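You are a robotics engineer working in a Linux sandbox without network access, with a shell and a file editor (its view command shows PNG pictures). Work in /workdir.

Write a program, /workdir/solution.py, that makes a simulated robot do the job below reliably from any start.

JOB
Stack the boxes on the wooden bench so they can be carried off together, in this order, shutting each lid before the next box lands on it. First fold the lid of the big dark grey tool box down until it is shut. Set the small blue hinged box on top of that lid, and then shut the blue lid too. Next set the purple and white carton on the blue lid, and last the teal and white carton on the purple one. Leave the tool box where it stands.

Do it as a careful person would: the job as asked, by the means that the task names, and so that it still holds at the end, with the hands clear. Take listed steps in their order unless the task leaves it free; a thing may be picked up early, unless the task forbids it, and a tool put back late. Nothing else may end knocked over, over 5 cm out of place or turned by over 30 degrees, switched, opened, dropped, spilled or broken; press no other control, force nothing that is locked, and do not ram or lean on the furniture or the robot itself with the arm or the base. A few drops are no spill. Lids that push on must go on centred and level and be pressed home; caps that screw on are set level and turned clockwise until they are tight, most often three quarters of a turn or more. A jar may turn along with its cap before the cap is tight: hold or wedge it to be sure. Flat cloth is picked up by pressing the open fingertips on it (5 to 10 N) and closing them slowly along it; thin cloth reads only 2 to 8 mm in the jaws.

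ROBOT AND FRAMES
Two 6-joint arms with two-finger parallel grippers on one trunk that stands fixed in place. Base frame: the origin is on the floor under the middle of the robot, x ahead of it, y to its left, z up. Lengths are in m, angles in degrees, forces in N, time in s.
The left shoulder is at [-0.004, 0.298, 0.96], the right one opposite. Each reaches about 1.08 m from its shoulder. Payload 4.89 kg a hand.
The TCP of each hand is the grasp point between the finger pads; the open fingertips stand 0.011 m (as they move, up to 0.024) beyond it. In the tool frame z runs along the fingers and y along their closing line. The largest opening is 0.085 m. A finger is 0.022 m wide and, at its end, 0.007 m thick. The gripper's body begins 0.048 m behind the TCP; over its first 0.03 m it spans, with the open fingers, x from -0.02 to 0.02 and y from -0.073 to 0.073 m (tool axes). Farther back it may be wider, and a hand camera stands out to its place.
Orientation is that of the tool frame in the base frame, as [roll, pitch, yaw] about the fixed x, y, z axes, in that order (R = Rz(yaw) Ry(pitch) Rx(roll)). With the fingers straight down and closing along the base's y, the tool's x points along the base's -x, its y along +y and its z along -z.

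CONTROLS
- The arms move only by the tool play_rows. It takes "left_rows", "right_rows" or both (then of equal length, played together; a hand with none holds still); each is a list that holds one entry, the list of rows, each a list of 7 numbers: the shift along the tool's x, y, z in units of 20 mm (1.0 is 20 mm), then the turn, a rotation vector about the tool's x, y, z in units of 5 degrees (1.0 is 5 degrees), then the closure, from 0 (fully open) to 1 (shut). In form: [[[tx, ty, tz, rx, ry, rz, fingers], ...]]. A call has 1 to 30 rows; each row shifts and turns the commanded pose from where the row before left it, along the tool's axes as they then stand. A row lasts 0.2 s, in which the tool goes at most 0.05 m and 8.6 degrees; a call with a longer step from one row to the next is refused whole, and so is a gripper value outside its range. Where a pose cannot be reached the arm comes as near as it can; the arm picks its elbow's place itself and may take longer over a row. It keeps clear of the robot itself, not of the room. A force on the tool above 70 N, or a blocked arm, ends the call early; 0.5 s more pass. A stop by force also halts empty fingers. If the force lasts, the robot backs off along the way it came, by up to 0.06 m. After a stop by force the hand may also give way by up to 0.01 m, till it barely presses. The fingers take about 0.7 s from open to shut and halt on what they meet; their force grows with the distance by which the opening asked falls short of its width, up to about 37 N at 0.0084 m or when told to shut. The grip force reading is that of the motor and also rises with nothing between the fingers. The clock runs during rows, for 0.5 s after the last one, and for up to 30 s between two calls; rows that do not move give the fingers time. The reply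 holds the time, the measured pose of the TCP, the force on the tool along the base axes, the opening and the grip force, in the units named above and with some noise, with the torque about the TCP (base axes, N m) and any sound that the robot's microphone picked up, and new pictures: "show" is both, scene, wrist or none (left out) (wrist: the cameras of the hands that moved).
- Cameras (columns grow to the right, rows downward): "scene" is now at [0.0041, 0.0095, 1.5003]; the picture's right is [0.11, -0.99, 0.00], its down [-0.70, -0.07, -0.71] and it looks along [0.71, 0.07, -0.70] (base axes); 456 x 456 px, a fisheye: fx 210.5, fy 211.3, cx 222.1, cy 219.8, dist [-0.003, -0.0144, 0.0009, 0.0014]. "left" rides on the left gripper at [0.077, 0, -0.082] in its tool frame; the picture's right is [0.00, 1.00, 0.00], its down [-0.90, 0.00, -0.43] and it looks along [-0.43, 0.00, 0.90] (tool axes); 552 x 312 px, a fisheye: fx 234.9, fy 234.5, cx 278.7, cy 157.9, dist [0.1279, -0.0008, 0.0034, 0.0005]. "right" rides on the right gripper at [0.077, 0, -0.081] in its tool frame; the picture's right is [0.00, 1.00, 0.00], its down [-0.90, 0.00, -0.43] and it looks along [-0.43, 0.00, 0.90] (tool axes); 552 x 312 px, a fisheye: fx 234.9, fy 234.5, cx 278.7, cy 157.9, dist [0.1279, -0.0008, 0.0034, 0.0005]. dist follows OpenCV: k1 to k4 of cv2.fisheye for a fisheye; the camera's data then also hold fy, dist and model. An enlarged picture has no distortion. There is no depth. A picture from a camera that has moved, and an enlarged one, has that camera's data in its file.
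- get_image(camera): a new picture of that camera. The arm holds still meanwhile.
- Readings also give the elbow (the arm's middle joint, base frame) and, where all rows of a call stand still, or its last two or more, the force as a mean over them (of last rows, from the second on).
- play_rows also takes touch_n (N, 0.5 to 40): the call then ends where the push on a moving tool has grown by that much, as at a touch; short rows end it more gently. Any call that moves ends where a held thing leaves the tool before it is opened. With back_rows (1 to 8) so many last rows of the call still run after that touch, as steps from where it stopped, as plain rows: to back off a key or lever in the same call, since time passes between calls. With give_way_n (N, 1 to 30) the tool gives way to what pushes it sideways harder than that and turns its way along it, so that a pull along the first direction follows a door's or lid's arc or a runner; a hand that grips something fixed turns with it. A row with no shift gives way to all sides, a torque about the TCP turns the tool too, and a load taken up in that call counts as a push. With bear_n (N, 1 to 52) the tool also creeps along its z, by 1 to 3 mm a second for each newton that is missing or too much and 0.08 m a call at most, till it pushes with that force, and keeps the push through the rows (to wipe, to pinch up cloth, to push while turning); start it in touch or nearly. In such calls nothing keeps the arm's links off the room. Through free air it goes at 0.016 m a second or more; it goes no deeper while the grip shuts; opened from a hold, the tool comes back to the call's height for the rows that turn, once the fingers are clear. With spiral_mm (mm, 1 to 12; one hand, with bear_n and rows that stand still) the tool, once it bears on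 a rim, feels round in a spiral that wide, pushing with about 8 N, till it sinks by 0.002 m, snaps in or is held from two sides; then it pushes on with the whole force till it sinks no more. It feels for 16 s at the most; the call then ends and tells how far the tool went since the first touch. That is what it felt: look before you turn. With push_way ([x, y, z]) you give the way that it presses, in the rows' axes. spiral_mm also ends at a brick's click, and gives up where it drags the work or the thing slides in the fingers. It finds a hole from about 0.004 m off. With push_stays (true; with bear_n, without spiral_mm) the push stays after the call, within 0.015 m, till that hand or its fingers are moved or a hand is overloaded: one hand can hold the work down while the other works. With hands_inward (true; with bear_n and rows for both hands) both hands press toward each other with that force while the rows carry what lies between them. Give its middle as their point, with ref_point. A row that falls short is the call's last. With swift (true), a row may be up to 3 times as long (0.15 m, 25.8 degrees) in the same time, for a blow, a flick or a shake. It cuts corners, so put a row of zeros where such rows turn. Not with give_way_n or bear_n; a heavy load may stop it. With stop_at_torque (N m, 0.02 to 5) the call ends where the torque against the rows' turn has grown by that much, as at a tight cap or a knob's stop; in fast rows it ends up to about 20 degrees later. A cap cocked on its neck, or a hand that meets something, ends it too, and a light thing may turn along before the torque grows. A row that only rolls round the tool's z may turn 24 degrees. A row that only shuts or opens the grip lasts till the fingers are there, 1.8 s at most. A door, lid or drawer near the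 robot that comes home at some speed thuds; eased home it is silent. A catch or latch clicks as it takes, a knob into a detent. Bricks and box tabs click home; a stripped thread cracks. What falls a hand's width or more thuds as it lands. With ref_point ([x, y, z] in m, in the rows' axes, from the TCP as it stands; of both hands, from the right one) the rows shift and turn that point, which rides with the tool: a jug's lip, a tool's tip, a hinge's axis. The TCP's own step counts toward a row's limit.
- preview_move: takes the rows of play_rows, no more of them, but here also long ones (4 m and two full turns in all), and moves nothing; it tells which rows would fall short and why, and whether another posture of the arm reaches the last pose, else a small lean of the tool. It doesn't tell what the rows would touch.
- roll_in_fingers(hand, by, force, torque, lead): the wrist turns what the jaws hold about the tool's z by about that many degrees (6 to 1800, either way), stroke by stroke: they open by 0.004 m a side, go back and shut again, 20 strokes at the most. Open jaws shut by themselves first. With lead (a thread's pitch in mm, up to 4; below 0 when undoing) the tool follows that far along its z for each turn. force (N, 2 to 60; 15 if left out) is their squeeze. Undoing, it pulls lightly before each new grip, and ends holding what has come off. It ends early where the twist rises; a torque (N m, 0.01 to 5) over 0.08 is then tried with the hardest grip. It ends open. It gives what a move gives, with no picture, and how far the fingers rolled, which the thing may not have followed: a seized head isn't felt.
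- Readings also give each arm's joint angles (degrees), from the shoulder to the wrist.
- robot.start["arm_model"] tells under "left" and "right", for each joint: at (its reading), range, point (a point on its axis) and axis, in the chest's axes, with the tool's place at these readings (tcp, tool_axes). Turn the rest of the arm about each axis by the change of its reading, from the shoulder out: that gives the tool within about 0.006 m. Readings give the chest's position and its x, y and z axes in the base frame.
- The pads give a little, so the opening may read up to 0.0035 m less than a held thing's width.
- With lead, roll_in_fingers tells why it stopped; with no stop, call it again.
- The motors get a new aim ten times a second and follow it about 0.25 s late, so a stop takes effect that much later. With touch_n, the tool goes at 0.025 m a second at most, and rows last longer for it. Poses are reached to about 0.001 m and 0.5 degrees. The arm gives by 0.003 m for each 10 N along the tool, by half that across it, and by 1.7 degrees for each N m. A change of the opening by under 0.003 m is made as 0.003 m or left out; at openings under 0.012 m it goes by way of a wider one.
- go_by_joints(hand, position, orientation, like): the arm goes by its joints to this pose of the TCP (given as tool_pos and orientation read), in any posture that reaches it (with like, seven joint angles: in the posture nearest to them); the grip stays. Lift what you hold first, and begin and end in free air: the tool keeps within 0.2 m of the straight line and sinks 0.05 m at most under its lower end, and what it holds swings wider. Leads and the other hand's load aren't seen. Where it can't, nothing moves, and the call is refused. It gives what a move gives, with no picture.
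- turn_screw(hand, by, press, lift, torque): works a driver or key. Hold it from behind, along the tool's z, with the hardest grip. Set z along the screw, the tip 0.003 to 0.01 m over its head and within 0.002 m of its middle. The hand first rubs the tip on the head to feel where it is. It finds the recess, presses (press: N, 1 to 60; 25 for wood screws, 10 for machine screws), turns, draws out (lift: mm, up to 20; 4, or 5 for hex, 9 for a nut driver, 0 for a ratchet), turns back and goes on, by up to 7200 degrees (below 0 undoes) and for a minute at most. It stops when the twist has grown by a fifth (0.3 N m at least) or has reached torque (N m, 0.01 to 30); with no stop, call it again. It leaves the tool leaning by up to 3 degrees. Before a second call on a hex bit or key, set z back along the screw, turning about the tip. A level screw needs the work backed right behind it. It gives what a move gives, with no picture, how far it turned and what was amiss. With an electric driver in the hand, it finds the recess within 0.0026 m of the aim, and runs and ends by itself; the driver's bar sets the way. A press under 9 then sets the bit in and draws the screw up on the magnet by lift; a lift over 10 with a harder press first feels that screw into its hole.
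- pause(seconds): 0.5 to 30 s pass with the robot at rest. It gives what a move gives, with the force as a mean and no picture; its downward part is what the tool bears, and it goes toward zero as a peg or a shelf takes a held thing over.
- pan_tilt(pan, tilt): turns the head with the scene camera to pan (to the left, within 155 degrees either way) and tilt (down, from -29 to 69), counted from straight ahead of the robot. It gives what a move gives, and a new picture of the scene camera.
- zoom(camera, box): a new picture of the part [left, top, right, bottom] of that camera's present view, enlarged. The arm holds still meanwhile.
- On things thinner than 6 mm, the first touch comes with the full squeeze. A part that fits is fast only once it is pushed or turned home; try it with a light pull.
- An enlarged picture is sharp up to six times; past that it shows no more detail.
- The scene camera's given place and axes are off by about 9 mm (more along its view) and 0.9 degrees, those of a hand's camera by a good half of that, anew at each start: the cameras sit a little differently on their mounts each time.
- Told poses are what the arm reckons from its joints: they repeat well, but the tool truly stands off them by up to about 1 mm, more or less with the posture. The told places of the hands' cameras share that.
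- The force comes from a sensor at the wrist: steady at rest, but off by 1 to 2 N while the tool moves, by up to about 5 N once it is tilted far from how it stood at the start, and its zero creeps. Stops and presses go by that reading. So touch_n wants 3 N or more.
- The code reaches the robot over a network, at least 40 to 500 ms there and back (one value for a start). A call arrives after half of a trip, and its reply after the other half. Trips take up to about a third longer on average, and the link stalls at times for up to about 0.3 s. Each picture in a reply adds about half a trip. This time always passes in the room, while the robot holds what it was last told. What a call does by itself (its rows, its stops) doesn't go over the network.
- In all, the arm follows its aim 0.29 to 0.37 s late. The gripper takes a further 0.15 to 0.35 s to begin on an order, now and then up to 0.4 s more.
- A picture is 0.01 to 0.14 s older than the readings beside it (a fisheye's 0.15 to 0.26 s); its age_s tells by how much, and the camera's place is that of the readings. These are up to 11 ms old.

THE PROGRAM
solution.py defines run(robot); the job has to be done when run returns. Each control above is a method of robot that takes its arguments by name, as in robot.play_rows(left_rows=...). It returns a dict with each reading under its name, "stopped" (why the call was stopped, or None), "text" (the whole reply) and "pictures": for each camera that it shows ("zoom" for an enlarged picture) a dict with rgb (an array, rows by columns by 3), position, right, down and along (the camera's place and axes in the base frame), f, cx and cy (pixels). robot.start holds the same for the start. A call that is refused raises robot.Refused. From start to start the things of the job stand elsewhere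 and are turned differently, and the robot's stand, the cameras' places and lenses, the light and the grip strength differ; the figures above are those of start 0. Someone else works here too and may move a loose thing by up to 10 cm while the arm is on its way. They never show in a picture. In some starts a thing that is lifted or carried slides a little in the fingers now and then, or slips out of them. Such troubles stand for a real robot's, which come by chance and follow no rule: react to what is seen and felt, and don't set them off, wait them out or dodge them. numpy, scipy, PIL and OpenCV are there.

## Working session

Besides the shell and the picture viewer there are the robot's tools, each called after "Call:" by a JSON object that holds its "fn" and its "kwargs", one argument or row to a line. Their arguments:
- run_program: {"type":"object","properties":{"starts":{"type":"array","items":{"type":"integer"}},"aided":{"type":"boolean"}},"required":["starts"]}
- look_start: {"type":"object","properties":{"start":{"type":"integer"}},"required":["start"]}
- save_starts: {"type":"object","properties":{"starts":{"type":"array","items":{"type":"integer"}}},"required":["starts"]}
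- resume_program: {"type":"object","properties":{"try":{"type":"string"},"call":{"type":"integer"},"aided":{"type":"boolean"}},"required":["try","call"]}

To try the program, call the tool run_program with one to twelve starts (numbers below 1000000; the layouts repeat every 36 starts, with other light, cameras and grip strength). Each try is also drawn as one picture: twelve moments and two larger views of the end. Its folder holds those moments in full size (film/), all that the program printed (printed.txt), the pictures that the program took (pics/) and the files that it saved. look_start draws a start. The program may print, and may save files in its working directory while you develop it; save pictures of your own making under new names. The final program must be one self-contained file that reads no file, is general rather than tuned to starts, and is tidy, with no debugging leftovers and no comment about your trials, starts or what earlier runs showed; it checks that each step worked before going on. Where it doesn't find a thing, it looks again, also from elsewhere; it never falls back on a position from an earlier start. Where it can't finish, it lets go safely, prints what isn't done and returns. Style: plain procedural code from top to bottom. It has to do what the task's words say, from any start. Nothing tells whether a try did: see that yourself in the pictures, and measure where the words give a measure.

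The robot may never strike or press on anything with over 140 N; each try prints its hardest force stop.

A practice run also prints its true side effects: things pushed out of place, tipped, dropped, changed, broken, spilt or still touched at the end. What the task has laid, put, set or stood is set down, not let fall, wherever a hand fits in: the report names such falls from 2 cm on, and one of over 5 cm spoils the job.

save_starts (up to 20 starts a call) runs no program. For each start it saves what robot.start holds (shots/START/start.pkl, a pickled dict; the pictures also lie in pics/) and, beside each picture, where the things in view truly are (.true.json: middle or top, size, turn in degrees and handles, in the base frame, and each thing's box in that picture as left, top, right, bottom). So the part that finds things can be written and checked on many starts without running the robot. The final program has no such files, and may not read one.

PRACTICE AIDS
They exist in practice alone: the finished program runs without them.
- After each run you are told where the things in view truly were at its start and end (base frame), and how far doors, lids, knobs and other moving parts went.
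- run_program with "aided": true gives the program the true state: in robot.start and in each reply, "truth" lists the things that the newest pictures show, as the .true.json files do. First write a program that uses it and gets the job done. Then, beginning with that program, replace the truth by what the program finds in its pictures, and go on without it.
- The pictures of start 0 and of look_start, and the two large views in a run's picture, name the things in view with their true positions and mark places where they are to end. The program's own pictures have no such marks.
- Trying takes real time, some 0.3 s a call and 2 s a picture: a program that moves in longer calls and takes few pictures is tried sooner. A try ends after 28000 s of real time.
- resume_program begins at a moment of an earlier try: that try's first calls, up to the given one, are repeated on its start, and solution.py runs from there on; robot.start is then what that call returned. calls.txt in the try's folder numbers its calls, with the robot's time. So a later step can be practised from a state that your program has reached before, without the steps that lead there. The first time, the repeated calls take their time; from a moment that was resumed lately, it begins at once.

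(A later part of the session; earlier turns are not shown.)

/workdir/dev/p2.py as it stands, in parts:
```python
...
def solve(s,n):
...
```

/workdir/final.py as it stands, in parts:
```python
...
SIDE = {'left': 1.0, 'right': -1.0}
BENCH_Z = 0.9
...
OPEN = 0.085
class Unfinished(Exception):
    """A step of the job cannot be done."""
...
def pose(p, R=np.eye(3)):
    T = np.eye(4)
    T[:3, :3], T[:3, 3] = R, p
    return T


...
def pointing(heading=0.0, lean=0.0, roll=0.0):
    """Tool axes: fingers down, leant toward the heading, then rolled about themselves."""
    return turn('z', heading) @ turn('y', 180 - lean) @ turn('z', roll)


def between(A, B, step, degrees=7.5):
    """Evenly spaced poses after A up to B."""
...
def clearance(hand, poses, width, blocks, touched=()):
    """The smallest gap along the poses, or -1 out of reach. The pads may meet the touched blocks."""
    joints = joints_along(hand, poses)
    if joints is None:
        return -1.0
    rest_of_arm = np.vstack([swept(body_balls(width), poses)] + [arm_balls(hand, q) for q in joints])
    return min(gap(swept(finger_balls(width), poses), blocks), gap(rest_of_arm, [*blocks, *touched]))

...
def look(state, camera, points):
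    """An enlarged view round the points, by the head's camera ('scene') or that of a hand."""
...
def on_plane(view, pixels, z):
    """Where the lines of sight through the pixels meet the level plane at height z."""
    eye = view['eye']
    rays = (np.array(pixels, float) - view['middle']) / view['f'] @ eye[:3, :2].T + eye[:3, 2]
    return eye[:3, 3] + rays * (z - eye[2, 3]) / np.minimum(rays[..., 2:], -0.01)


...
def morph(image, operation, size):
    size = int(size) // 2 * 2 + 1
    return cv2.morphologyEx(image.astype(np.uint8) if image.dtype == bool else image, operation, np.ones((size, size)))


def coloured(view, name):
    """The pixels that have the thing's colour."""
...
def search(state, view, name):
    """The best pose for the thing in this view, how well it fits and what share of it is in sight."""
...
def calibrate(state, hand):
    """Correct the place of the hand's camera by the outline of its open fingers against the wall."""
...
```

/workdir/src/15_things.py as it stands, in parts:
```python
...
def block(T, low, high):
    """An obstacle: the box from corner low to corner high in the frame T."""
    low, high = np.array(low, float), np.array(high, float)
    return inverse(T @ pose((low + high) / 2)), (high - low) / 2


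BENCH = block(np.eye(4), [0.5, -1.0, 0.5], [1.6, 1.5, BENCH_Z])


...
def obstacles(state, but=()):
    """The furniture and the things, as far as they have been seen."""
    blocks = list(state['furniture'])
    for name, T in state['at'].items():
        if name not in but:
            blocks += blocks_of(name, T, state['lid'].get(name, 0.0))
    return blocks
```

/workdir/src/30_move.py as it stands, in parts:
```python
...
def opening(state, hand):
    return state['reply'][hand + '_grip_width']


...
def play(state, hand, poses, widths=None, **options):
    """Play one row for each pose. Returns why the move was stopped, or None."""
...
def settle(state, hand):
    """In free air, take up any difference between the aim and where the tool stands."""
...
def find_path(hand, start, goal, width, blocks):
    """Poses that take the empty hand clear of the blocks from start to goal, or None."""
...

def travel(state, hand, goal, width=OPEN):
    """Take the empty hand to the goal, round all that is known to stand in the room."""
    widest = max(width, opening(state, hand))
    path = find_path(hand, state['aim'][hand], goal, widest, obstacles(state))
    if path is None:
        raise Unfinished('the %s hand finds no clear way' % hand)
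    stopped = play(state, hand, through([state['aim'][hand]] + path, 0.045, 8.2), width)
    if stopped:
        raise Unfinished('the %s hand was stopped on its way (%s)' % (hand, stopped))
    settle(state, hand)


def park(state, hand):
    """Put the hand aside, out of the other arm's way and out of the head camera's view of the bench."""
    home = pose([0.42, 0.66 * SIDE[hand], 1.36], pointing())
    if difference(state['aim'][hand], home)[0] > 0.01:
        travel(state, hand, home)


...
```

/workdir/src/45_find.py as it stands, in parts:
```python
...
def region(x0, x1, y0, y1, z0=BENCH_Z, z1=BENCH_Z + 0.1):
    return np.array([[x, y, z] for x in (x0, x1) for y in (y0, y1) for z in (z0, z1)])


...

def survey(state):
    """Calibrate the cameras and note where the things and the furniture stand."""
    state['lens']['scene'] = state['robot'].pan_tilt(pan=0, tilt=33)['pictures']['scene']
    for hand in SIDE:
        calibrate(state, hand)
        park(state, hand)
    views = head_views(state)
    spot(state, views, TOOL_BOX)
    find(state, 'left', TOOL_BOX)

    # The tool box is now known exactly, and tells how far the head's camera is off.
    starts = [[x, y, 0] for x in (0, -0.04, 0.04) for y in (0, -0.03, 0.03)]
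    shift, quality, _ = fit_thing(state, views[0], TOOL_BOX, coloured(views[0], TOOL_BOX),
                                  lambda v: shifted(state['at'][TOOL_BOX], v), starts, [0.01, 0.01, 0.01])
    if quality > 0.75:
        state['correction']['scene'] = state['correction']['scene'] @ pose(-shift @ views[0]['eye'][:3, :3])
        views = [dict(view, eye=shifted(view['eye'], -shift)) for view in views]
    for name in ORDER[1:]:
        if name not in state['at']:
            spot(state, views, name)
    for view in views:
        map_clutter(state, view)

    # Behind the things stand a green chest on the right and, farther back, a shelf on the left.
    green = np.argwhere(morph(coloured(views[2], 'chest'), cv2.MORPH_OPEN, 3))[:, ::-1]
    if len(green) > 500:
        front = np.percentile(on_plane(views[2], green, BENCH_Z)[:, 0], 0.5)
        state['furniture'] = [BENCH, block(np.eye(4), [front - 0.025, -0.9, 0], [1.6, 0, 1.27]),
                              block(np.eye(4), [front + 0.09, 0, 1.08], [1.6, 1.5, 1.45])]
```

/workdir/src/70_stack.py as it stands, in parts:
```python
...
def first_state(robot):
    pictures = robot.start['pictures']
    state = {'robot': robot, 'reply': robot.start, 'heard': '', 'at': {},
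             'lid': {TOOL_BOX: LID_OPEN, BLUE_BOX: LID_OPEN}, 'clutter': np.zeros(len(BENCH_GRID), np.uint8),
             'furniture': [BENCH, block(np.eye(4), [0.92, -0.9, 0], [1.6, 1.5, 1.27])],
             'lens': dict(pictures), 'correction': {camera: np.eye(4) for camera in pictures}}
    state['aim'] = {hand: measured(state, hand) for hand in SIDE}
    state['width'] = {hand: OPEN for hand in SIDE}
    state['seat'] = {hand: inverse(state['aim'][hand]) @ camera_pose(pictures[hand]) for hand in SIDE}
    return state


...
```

View /workdir/dev/out.png

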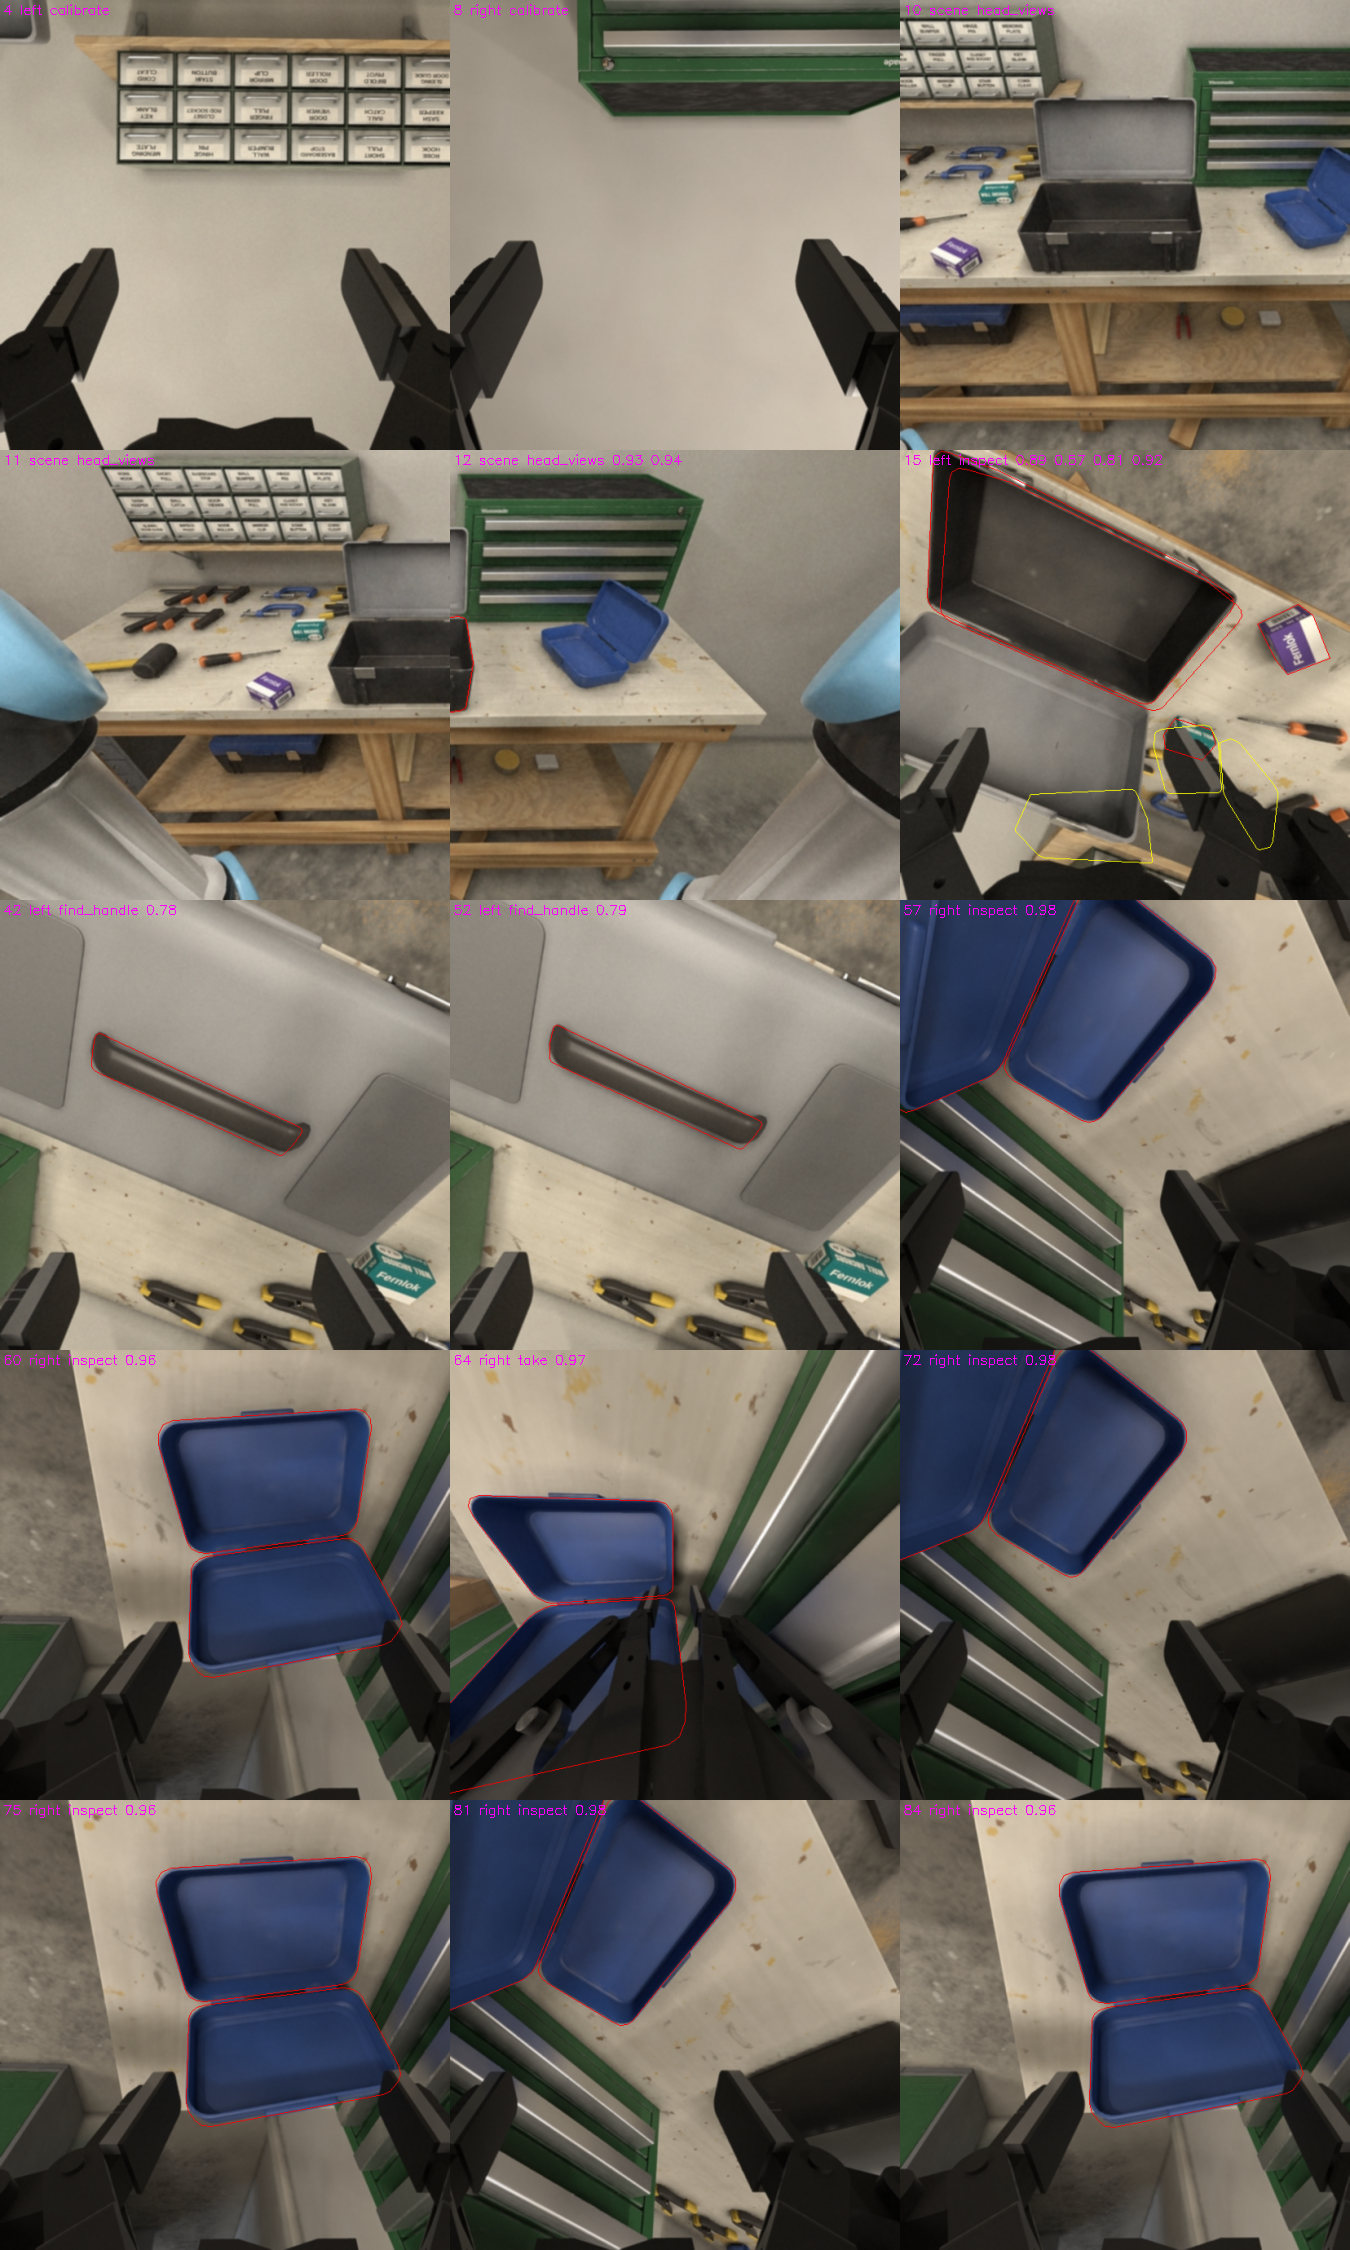

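```bash
cd /workdir && cat > dev/c2.py <<'E'
import sys,glob,pickle,numpy as np,cv2
sys.path.insert(0,'/workdir')
import final as F
def load(e):
    rgb=cv2.imdecode(e['jpg'],1); return dict(e['view'],rgb=rgb,hsv=cv2.cvtColor(rgb.astype(np.float32)/255,cv2.COLOR_RGB2HSV))
if __name__=='__main__':
  for d in sorted(sum((glob.glob('/workdir/runs/%s*'%p) for p in sys.argv[1:]),[])):
    L=pickle.load(open(d+'/log.pkl','rb')); tr=L[-1]['truth']
    hx=min(v['handles'][0][0] for k,v in tr.items() if 'chest drawer' in k)
    out=[]
    for e in L:
        if e['camera']!='right' or e['by']!='inspect': continue
        v=load(e); g=np.argwhere(F.morph(F.coloured(v,'chest'),cv2.MORPH_OPEN,3))[:,::-1]
        if len(g)<500: continue
        p=F.on_plane(v,g,0.9); p=p[(p[:,1]>-0.75)&(p[:,1]<-0.1)&(p[:,0]>0.85)]
        if len(p)>300: out.append('%.0f'%((np.percentile(p[:,0],0.5)-hx)*1000))
    print(d[14:],out)
E
python3 dev/c2.py 033 034; cat dev/x_base.py dev/x_res.py
```

```text
033_start10 ['34', '39', '39', '38', '39', '39', '39', '39', '38']
033_start11 ['36', '36', '43', '43', '43', '106']
033_start12 ['38', '56', '40', '39', '54', '113']
033_start14 ['37', '34', '37', '39', '39', '38']
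033_start15 ['33', '37', '37', '37', '37']
033_start17 ['32', '38', '37', '38', '37', '37', '37']
033_start18 ['31', '33', '33', '33']
033_start19 ['33', '37', '33', '32', '32']
033_start21 ['35', '41', '41', '42']
033_start9 ['32', '32', '32', '43', '43', '43']
034_start22 ['35', '36', '40', '40', '40']
034_start23 ['34', '37', '37', '37']
034_start24 ['36', '34', '35', '35']
034_start25 ['38', '36', '37', '37']
034_start26 ['33', '37', '37', '37']
034_start28 ['33', '41', '35', '35']
034_start29 ['40', '40', '35', '35', '35']
034_start30 ['31', '31', '36', '35', '35']
034_start31 ['35', '36', '35', '35', '35']
034_start32 ['35', '35', '35', '35']
034_start33 ['33', '34', '34', '34']
034_start34 ['33', '35', '33', '35', '33', '36']
def _resume(robot, run, n):
    L=pickle.load(open('/workdir/runs/%s/log.pkl'%run,'rb')); s=pickle.load(open('/workdir/runs/%s/state.pkl'%run,'rb'))
    e=[e for e in L if e['n']<=n][-1]; s['at']=e['at']; s['lid']=e['lid']; TRUTH.update(e['truth'])
    s['robot']=_Robot(robot); s['reply']=robot.start; _S['state']=s
    s['aim']={h:measured(s,h) for h in SIDE}; s['width']={h:opening(s,h) for h in SIDE}
    return s
def _tp(name):
    t=_true(name); return standing(t[0],t[1],t[3],round(t[2],3))
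def run(robot):
    s=_resume(robot,'026_start27',126)
    try:
        stack(s,TEAL); print('done')
    except Unfinished as e: print('Not done',e)
    finally: pickle.dump(LOG, open('log.pkl', 'wb'))
```

```bash
cd /workdir && cat dev/p2.py dev/p3.py; cat > dev/c3.py <<'E'
import sys,glob,pickle,numpy as np,cv2
sys.path.insert(0,'/workdir'); sys.path.insert(0,'/workdir/dev')
import final as F
from c2 import load
d=glob.glob('/workdir/runs/034_start34')[0]
L=pickle.load(open(d+'/log.pkl','rb'))
for k,v in L[-1]['truth'].items():
    if 'drawer' in k: print(k,v['centre'],v['handles'])
ims=[]
for e in L:
    if e['n'] in (4,8,11,12,15,57):
        v=load(e); ims.append(cv2.resize(v['rgb'],(640,640))); print(e['n'],v['rgb'].shape,v['eye'][:3,3])
cv2.imwrite('dev/out.png',np.vstack([np.hstack(ims[:3]),np.hstack(ims[3:])])[...,::-1])
E
python3 dev/c3.py
```

```text
import json,time,sys
sys.path.insert(0,'/workdir'); from final import *
lay=json.load(open('dev/layouts.json'))
def make(k):
    l=lay[str(k)]; c=l['chest']
    return {'at':{n:standing(*l[n]) for n in SIZE},'lid':{TOOL_BOX:0,BLUE_BOX:105},'clutter':np.zeros(len(BENCH_GRID),np.uint8),
      'furniture':[BENCH,block(np.eye(4),[c-0.025,-0.9,0],[1.6,-0.06,1.27]),block(np.eye(4),[c+0.09,-0.06,1.08],[1.6,1.5,1.45])]}
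def solve(s,n):
    out=[]
    for i in range(7):
        p=plan_move(s,n)
        if p:
            h,goal,g,path=p; s['at'][n]=goal; lean=round(np.degrees(np.arccos(-g[2,2])))
            top=any(difference(goal,x)[0]<1e-6 for x in stack_goals(s,n))
            out.append('%s%d%s'%(h[0].upper(),lean,'' if top else 'b' if goal[2,3]<0.95 else 'L'))
            if top: return ' '.join(out)
        else:
            d=plan_drag(s,'left' if s['at'][n][1,3]>0 else 'right',n) if n!=BLUE_BOX else None
            if not d: break
            out.append('d%d'%(1000*difference(d[1],s['at'][n])[0])); s['at'][n]=d[1]
    s['at'][n]=stack_goals(s,n)[0]
    return ' '.join(out+['FAIL'])
if __name__=='__main__':
  for k in map(int,sys.argv[1:]) if sys.argv[1:] else range(36):
    s=make(k); out='%2d'%k; t0=time.time()
    for n in ORDER[1:]:
        out+=' | %-14s'%solve(s,n); s['lid'][BLUE_BOX]=0
    print(out,'%.0fs'%(time.time()-t0),flush=True)
"""planner under random 8 cm moves: p3.py NAMEINDEX seed count"""
import sys; sys.path.insert(0,'/workdir/dev')
from p2 import *
from multiprocessing import Pool
n=ORDER[int(sys.argv[1])]
def one(a):
    k,seed=a; rng=np.random.default_rng([k,seed]); s=make(k); l=lay[str(k)]
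    for m in ORDER[1:ORDER.index(n)]: s['at'][m]=stack_goals(s,m)[0]; s['lid'][BLUE_BOX]=0
    box=s['at'][TOOL_BOX]; T0=s['at'][n]
    clamp=block(np.eye(4),[1.04,box[1,3]+0.2,0],[1.3,0.9,0.95]); chest=block(np.eye(4),[l['chest'],-0.9,0],[1.6,-0.1,1.27])
    for t in range(50):
        a=rng.uniform(0,2*np.pi); T=shifted(T0,rng.uniform(0.06,0.1)*np.array([np.cos(a),np.sin(a),0]))
        if gap(swept(skin(n,LID_OPEN),[T]),obstacles(s,[n])[3:]+[clamp,chest])>0.012 and T[0,3]>l['chest']-0.39+0.05: break
    s['at'][n]=T; t0=time.time()
    r=solve(s,n)
    return k,np.round(T[:2,3],3),round(yaw_of(T)),np.round((T-box)[:2,3],3),r,round(time.time()-t0)
if __name__=='__main__':
    res=Pool(2).map(one,[(k,seed) for k in range(36) for seed in range(int(sys.argv[2]))],chunksize=2)
    for r in res:
        if 'FAIL' in r[4]: print(*r)
    print(n,sum('FAIL' in r[4] for r in res),'of',len(res),'slowest',max(r[5] for r in res))
key blank drawer [1.198, 0.392, 1.247] [[1.078, 0.393, 1.246]]
cord cleat drawer [1.198, 0.392, 1.172] [[1.078, 0.393, 1.17]]
mending plate drawer [1.198, 0.392, 1.322] [[1.078, 0.393, 1.32]]
top fitting chest drawer [1.066, -0.4, 1.18] [[0.958, -0.4, 1.202]]
second fitting chest drawer [1.066, -0.4, 1.111] [[0.958, -0.4, 1.132]]
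third fitting chest drawer [1.066, -0.4, 1.041] [[0.958, -0.4, 1.062]]
bottom fitting chest drawer [1.062, -0.4, 0.959] [[0.958, -0.4, 0.993]]
4 (552, 552, 3) [0.4433 0.5503 1.4146]
8 (552, 552, 3) [ 0.4439 -0.5507  1.4157]
11 (456, 456, 3) [ 1.3900e-02 -1.0000e-04  1.5201e+00]
12 (456, 456, 3) [ 1.3900e-02 -1.0000e-04  1.5201e+00]
15 (552, 552, 3) [0.57210053 0.12354419 1.37607249]
57 (552, 552, 3) [ 0.7289427  -0.44045653  1.22626048]
```

View /workdir/dev/out.png

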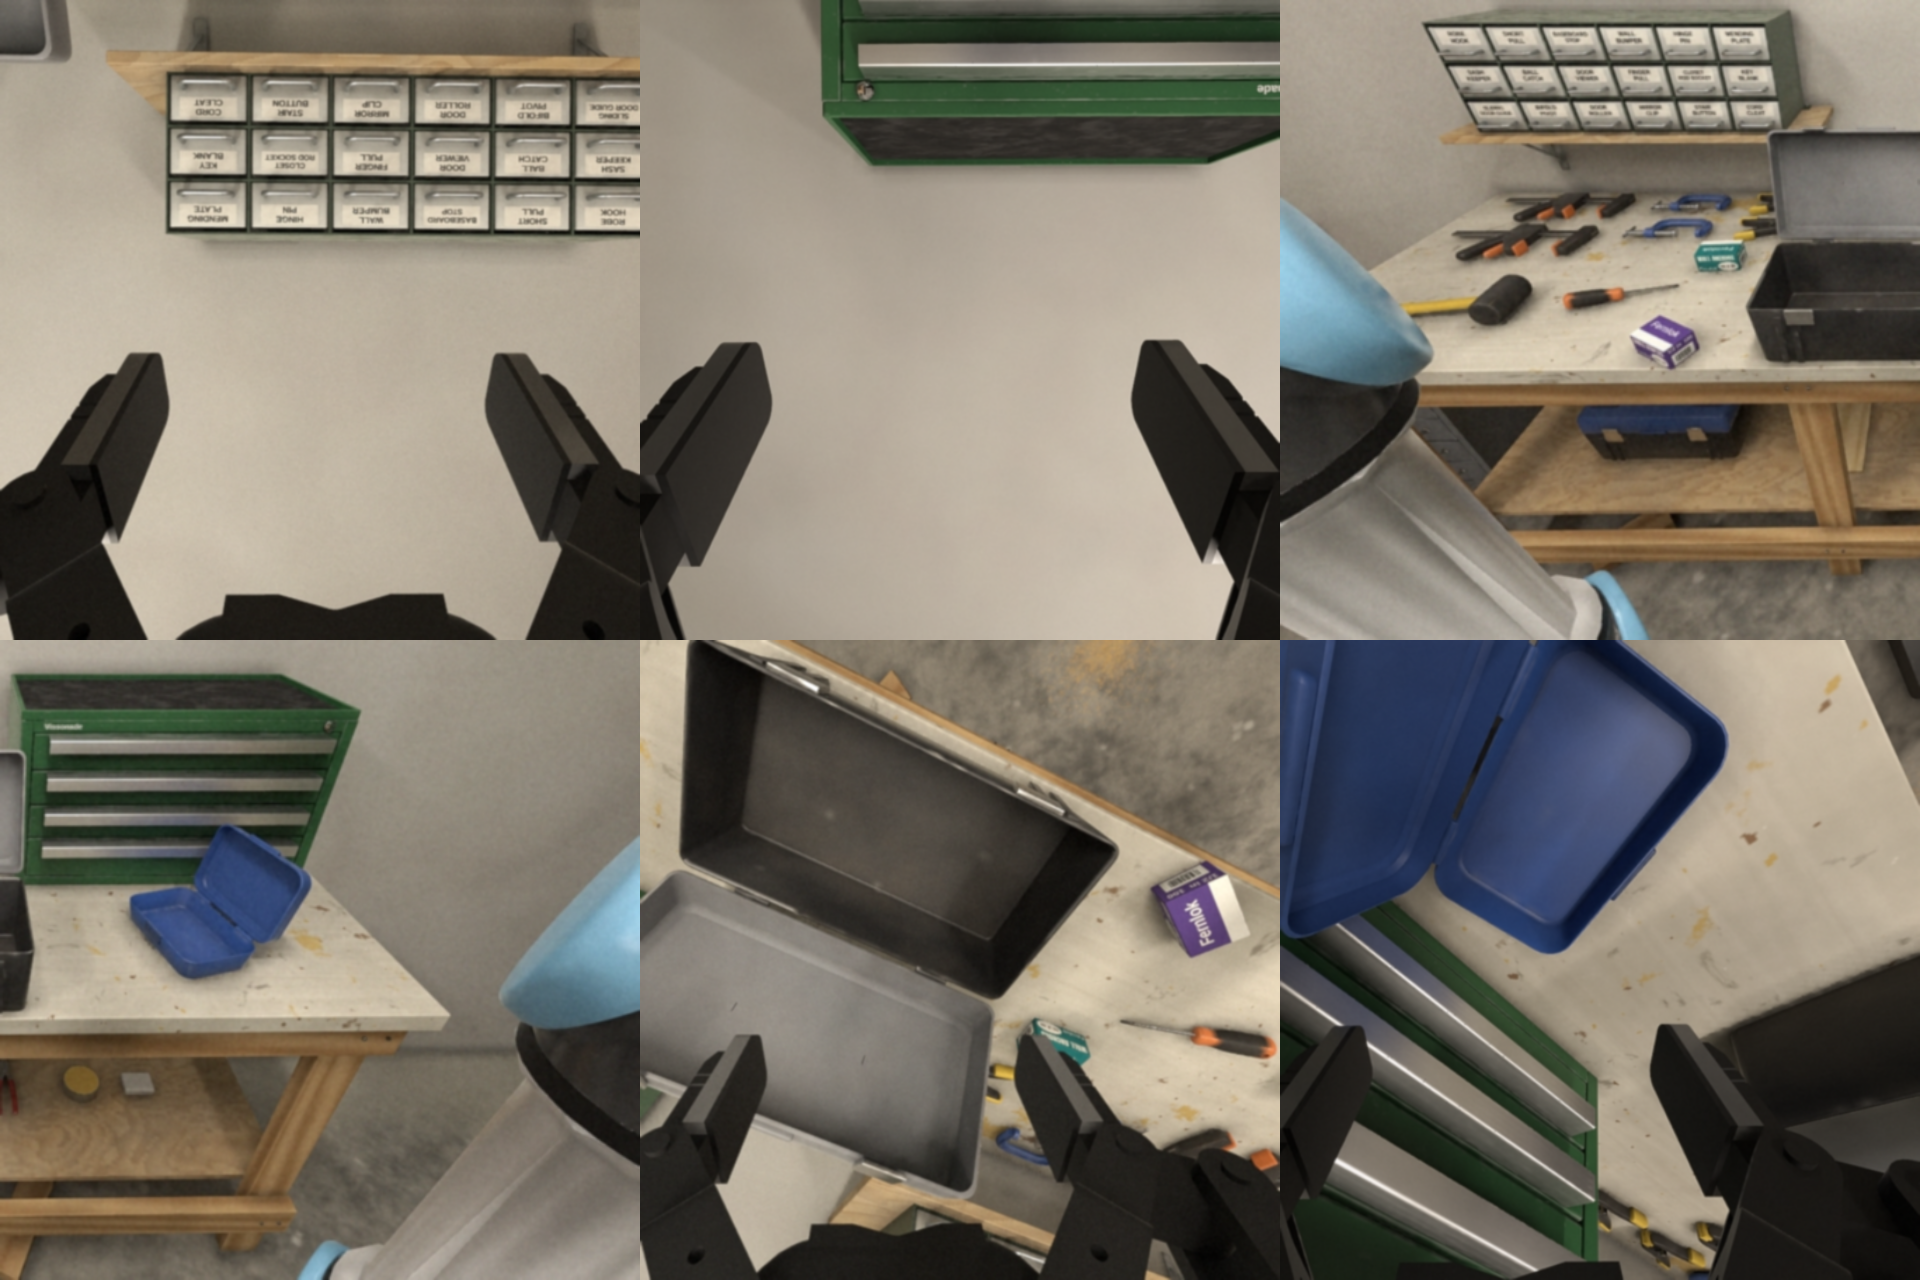

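```bash
cd /workdir && cat > dev/c4.py <<'E'
import sys,glob,pickle,numpy as np,cv2
sys.path.insert(0,'/workdir'); sys.path.insert(0,'/workdir/dev')
import final as F
from c2 import load
d=glob.glob('/workdir/runs/034_start34')[0]
L=pickle.load(open(d+'/log.pkl','rb')); s=pickle.load(open(d+'/state.pkl','rb'))
V={e['n']:load(e) for e in L}
V[4]['eye']=V[4]['eye']@s['correction']['left']; V[8]['eye']=V[8]['eye']@s['correction']['right']
def ray(n,u,v):
    w=V[n]; k=w['rgb'].shape[0]/640; r=(np.array([u,v])*k-w['middle'])/w['f']@w['eye'][:3,:2].T+w['eye'][:3,2]; return w['eye'][:3,3],r/np.linalg.norm(r)
def tri(*rs):
    A=sum(np.eye(3)-np.outer(r,r) for o,r in rs); b=sum((np.eye(3)-np.outer(r,r))@o for o,r in rs); p=np.linalg.solve(A,b)
    return p.round(3),[round(np.linalg.norm(np.cross(p-o,r)),4) for o,r in rs]
def atx(n,u,v,x):
    o,r=ray(n,u,v); return (o+r*(x-o[0])/r[0]).round(3)
def atz(n,u,v,z):
    o,r=ray(n,u,v); return (o+r*(z-o[2])/r[2]).round(3)
print('board corner',tri(ray(4,107,65),ray(15,228,545)),tri(ray(4,107,52),ray(15,228,538)))
print('cabinet foot',[atx(4,168,71,x) for x in (1.09,1.1,1.11)], 'top',atx(4,166,236,1.1))
for z in (1.12,1.13,1.135): print('board top edge',atz(4,107,65,z),atz(4,400,68,z))
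print('chest top corner',atx(8,183,112,0.991),atx(12,22,72,0.991),atx(12,361,72,0.991))
print('chest foot',atz(57,318,445,0.9), 'handle end', atz(57,314,492,0.993),atz(57,314,562,1.062))
E
python3 dev/c4.py; python3 -c "
import json;l=json.load(open('/workdir/dev/layouts.json'));print([(k,l[k]['chest']) for k in ('34','1','16','12')])"
```

```text
board corner (array([1.087, 0.255, 1.154]), [np.float64(0.0044), np.float64(0.0044)]) (array([1.09 , 0.254, 1.139]), [np.float64(0.0087), np.float64(0.0087)])
cabinet foot [array([1.09 , 0.336, 1.155]), array([1.1  , 0.333, 1.152]), array([1.11 , 0.329, 1.148])] top [1.1   0.33  1.382]
board top edge [1.158 0.221 1.12 ] [1.163 0.667 1.12 ]
board top edge [1.134 0.232 1.13 ] [1.139 0.663 1.13 ]
board top edge [1.121 0.238 1.135] [1.126 0.661 1.135]
chest top corner [ 0.991 -0.698  1.254] [ 0.991 -0.08   1.265] [ 0.991 -0.667  1.265]
chest foot [ 0.998 -0.089  0.9  ] handle end [ 0.977 -0.124  0.993] [ 0.982 -0.117  1.062]
[('34', 0.98), ('1', 0.993), ('16', 1.045), ('12', 0.98)]
```

```bash
cd /workdir && python3 - <<'E'
import glob,pickle,json,re
lay=json.load(open('dev/layouts.json')); got={}
for d in sorted(glob.glob('runs/*'),reverse=True):
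    m=re.search(r'start(\d+)$',d)
    if not m or int(m[1])%36 in got: continue
    try: L=pickle.load(open(d+'/log.pkl','rb'))
    except Exception: continue
    if not L: continue
    h=[v['handles'][0][0] for k,v in L[-1]['truth'].items() if 'chest drawer' in k]
    if h: got[int(m[1])%36]=min(h)
print(sorted(got.items())); print([k for k in range(36) if k not in got])
for k in range(36):
    old=lay[str(k)]['chest']
    if k in got: lay[str(k)]['chest']=round(got[k]+0.033,3)
    print(k,old,lay[str(k)]['chest'],end=' | ')
json.dump(lay,open('dev/layouts.json','w'))
E
python3 - <<'E'
p='/workdir/src/45_find.py'; s=open(p).read()
i=s.index("\n    # Behind the things stand a green chest")
s=s[:i]
s=s.replace('''def survey(state):
    """Calibrate the cameras and note where the things and the furniture stand."""
    state['lens']['scene'] = state['robot'].pan_tilt(pan=0, tilt=33)['pictures']['scene']
    for hand in SIDE:
        calibrate(state, hand)
        park(state, hand)
''','''def find_furniture(state):
    """Measure the foot of the green chest, which tells how far back the furniture stands."""
    for y in (-0.45, -0.55):
        travel(state, 'right', pose([0.62, y, 1.32], pointing(0, 25)))
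        view = look(state, 'right', region(0.88, 1.1, -0.7, -0.15))
        green = on_plane(view, np.argwhere(morph(coloured(view, 'chest'), cv2.MORPH_OPEN, 3))[:, ::-1], BENCH_Z)
        foot = green[np.all(np.abs(green[:, :2] - [1.0, -0.42]) < [0.15, 0.3], axis=1), 0]
        if len(foot) > 300:
            state['furniture'] = furniture(np.percentile(foot, 1))
            return


def survey(state):
    """Calibrate the cameras and note where the furniture and the things stand."""
    state['lens']['scene'] = state['robot'].pan_tilt(pan=0, tilt=33)['pictures']['scene']
    for hand in SIDE:
        calibrate(state, hand)
    find_furniture(state)
''')
open(p,'w').write(s)
p='/workdir/src/15_things.py'; s=open(p).read()
s=s.replace('''BENCH = block(np.eye(4), [0.5, -1.0, 0.5], [1.6, 1.5, BENCH_Z])
''','''def furniture(foot):
    """The bench, the green chest on its right with its foot that far ahead, and the shelf on the left."""
    return [block(np.eye(4), [0.5, -1.0, 0.5], [1.6, 1.5, BENCH_Z]),
            block(np.eye(4), [foot - 0.04, -0.9, 0], [1.6, 0, 1.275]),
            block(np.eye(4), [foot + 0.075, 0, 1.08], [1.6, 1.5, 1.45])]
''')
open(p,'w').write(s)
p='/workdir/src/70_stack.py'; s=open(p).read()
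s=s.replace("""    state = {'robot': robot, 'reply': robot.start, 'heard': '', 'at': {},
""","""    state = {'robot': robot, 'reply': robot.start, 'heard': '', 'at': {}, 'furniture': furniture(0.92),
""").replace("""             'furniture': [BENCH, block(np.eye(4), [0.92, -0.9, 0], [1.6, 1.5, 1.27])],
""","")
open(p,'w').write(s)
p='/workdir/src/30_move.py'; s=open(p).read()
old=s[s.index('def travel('):s.index('def park(')]
new='''def travel(state, hand, goal, width=OPEN):
    """Take the empty hand to the goal, round all that is known to stand in the room, and slowly near it."""
    widest, blocks, rows = max(width, opening(state, hand)), obstacles(state), [state['aim'][hand]]
    path = find_path(hand, state['aim'][hand], goal, widest, blocks)
    if path is None:
        raise Unfinished('the %s hand finds no clear way' % hand)
    for T in path:
        step = np.clip(0.7 * clearance(hand, [rows[-1], T], widest, blocks), 0.01, 0.045)
        rows += between(rows[-1], T, step, min(8.2, 300 * step))
    stopped = play(state, hand, rows[1:], width)
    if stopped:
        raise Unfinished('the %s hand was stopped on its way (%s)' % (hand, stopped))
    settle(state, hand)


'''
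s=s.replace(old,new); open(p,'w').write(s)
p='/workdir/dev/p2.py'; s=open(p).read()
s=s.replace("[BENCH,block(np.eye(4),[c-0.025,-0.9,0],[1.6,-0.06,1.27]),block(np.eye(4),[c+0.09,-0.06,1.08],[1.6,1.5,1.45])]","furniture(c)")
open(p,'w').write(s)
p='/workdir/dev/p3.py'; s=open(p).read()
s=s.replace("[l['chest'],-0.9,0]","[l['chest']-0.03,-0.9,0]").replace("l['chest']-0.39+0.05","l['chest']-0.39+0.06")
open(p,'w').write(s)
E
cd /workdir; grep -n "BENCH\b" src/*.py; ./build.sh; (python3 dev/p2.py $(seq 0 17) > /tmp/a.txt & python3 dev/p2.py $(seq 18 35) > /tmp/b.txt; wait; cat /tmp/a.txt /tmp/b.txt)
```

```text
1303 final.py
 0 | R0             | L15b L30       | L35            1s
 1 | R0             | L35            | d108 L20L R35  3s
 2 | R0             | L25            | L30            0s
 3 | R0             | L35            | d35 L0L R15    1s
 4 | R0             | L20            | d47 L25        1s
 5 | R0             | L20            | L25            0s
 6 | R0             | L5L R15        | d97 L15L R20   4s
 7 | R0             | L20            | L25            0s
 8 | R0             | L30            | L35            0s
 9 | R0             | L30            | L15b L35       1s
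10 | R25            | L30            | d42 L35        1s
11 | R0             | L35            | L0L R25        1s
12 | R0             | L35            | L0L R15        2s
13 | R0             | L35            | d54 L5L R30    2s
14 | R0             | L25            | L30            0s
15 | R0             | d147 L25       | L30            1s
16 | R0b R0         | L30            | L35            1s
17 | R0             | L15            | L20            0s
18 | R0             | L20            | L25            0s
19 | R0             | L15            | L20            0s
20 | R0             | d54 L0b L35    | d134 L20L R25  4s
21 | R0             | L30            | d61 L35        1s
22 | R0b R0         | L20            | L25            1s
23 | R0             | L30            | L35            0s
24 | R0             | L25            | L30            0s
25 | R0             | L20            | L25            0s
26 | R0             | L25            | L30            0s
27 | R5             | L30            | d175 L35       2s
28 | R5             | L0b L25        | d141 L30       2s
29 | R0             | L30            | d147 L35       3s
30 | R15            | L20            | L30            0s
31 | R0             | L10            | L15            0s
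32 | R0             | L25            | L35            0s
33 | R0             | L30            | L35            0s
34 | R0b R0         | L15            | d43 L20        1s
35 | R0             | L30            | L35            0sTraceback (most recent call last):
  File "<stdin>", line 9, in <module>
AttributeError: 'list' object has no attribute 'items'
```

```bash
cd /workdir && python3 - <<'E'
import glob,pickle,json,re
lay=json.load(open('dev/layouts.json')); got={}
for d in sorted(glob.glob('runs/*'),reverse=True):
    m=re.search(r'start(\d+)$',d)
    if not m or int(m[1])%36 in got: continue
    try: L=pickle.load(open(d+'/log.pkl','rb')); tr=L[-1]['truth']; h=[v['handles'][0][0] for k,v in tr.items() if 'chest drawer' in k]
    except Exception: continue
    if h: got[int(m[1])%36]=min(h)
print([k for k in range(36) if k not in got])
for k in range(36):
    old=lay[str(k)]['chest']
    if k in got: lay[str(k)]['chest']=round(got[k]+0.033,3)
    print(k,old,lay[str(k)]['chest'],end=' | ')
json.dump(lay,open('dev/layouts.json','w'))
E
(python3 dev/p2.py $(seq 0 17) > /tmp/a.txt & python3 dev/p2.py $(seq 18 35) > /tmp/b.txt; wait; cat /tmp/a.txt /tmp/b.txt)
```

```text
[35]
0 0.985 0.991 | 1 0.993 0.991 | 2 0.955 0.941 | 3 0.975 0.991 | 4 0.98 0.991 | 5 0.98 0.991 | 6 0.993 0.991 | 7 0.98 0.991 | 8 0.98 1.041 | 9 1.037 1.041 | 10 0.98 0.991 | 11 0.98 0.991 | 12 0.98 0.941 | 13 1.005 0.991 | 14 0.98 0.941 | 15 0.98 0.991 | 16 1.045 1.041 | 17 0.98 0.941 | 18 0.98 0.991 | 19 0.98 0.941 | 20 1.01 0.991 | 21 0.98 0.991 | 22 1.05 1.041 | 23 0.98 0.991 | 24 0.98 0.991 | 25 0.98 0.941 | 26 0.98 0.941 | 27 0.98 0.991 | 28 0.995 0.991 | 29 0.975 0.991 | 30 0.98 1.041 | 31 0.937 0.941 | 32 0.98 0.941 | 33 0.98 0.991 | 34 0.98 0.991 | 35 1.055 1.055 |  0 | R0             | L15b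 L30       | L35            1s
 1 | R0             | L35            | d108 L20L R35  2s
 2 | R0             | L25            | L30            0s
 3 | R0             | L35            | d35 L0L R15    1s
 4 | R0             | L20            | d47 L25        1s
 5 | R0             | L20            | L25            0s
 6 | R0             | L5L R15        | d97 L15L R20   4s
 7 | R0             | L20            | L25            0s
 8 | R0             | L30            | L35            0s
 9 | R0             | L30            | L15b L35       1s
10 | R25            | L30            | d42 L35        1s
11 | R0             | L35            | L0L R25        2s
12 | R0             | L35            | L0L R15        2s
13 | R0             | L35            | d54 L5L R30    2s
14 | R0             | L25            | L30            1s
15 | R0             | d147 L25       | L30            1s
16 | R0b R0         | L30            | L35            1s
17 | R0             | L15            | L20            0s
18 | R0             | L20            | L25            0s
19 | R0             | L15            | L20            0s
20 | R0             | d54 L0b L35    | d134 L20L R25  4s
21 | R0             | L30            | d61 L35        1s
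22 | R0b R0         | L20            | L25            1s
23 | R0             | L30            | L35            0s
24 | R0             | L25            | L30            0s
25 | R0             | L20            | L25            1s
26 | R0             | L25            | L30            0s
27 | R5             | L30            | d175 L35       3s
28 | R10            | L0b L25        | d141 L30       2s
29 | R0             | L30            | d147 L35       2s
30 | R5             | L20            | L30            0s
31 | R0             | L10            | L15            0s
32 | R0             | L25            | L35            0s
33 | R0             | L30            | L35            0s
34 | R0b R0         | L15            | d43 L20        1s
35 | R0             | L30            | L35            0s
```

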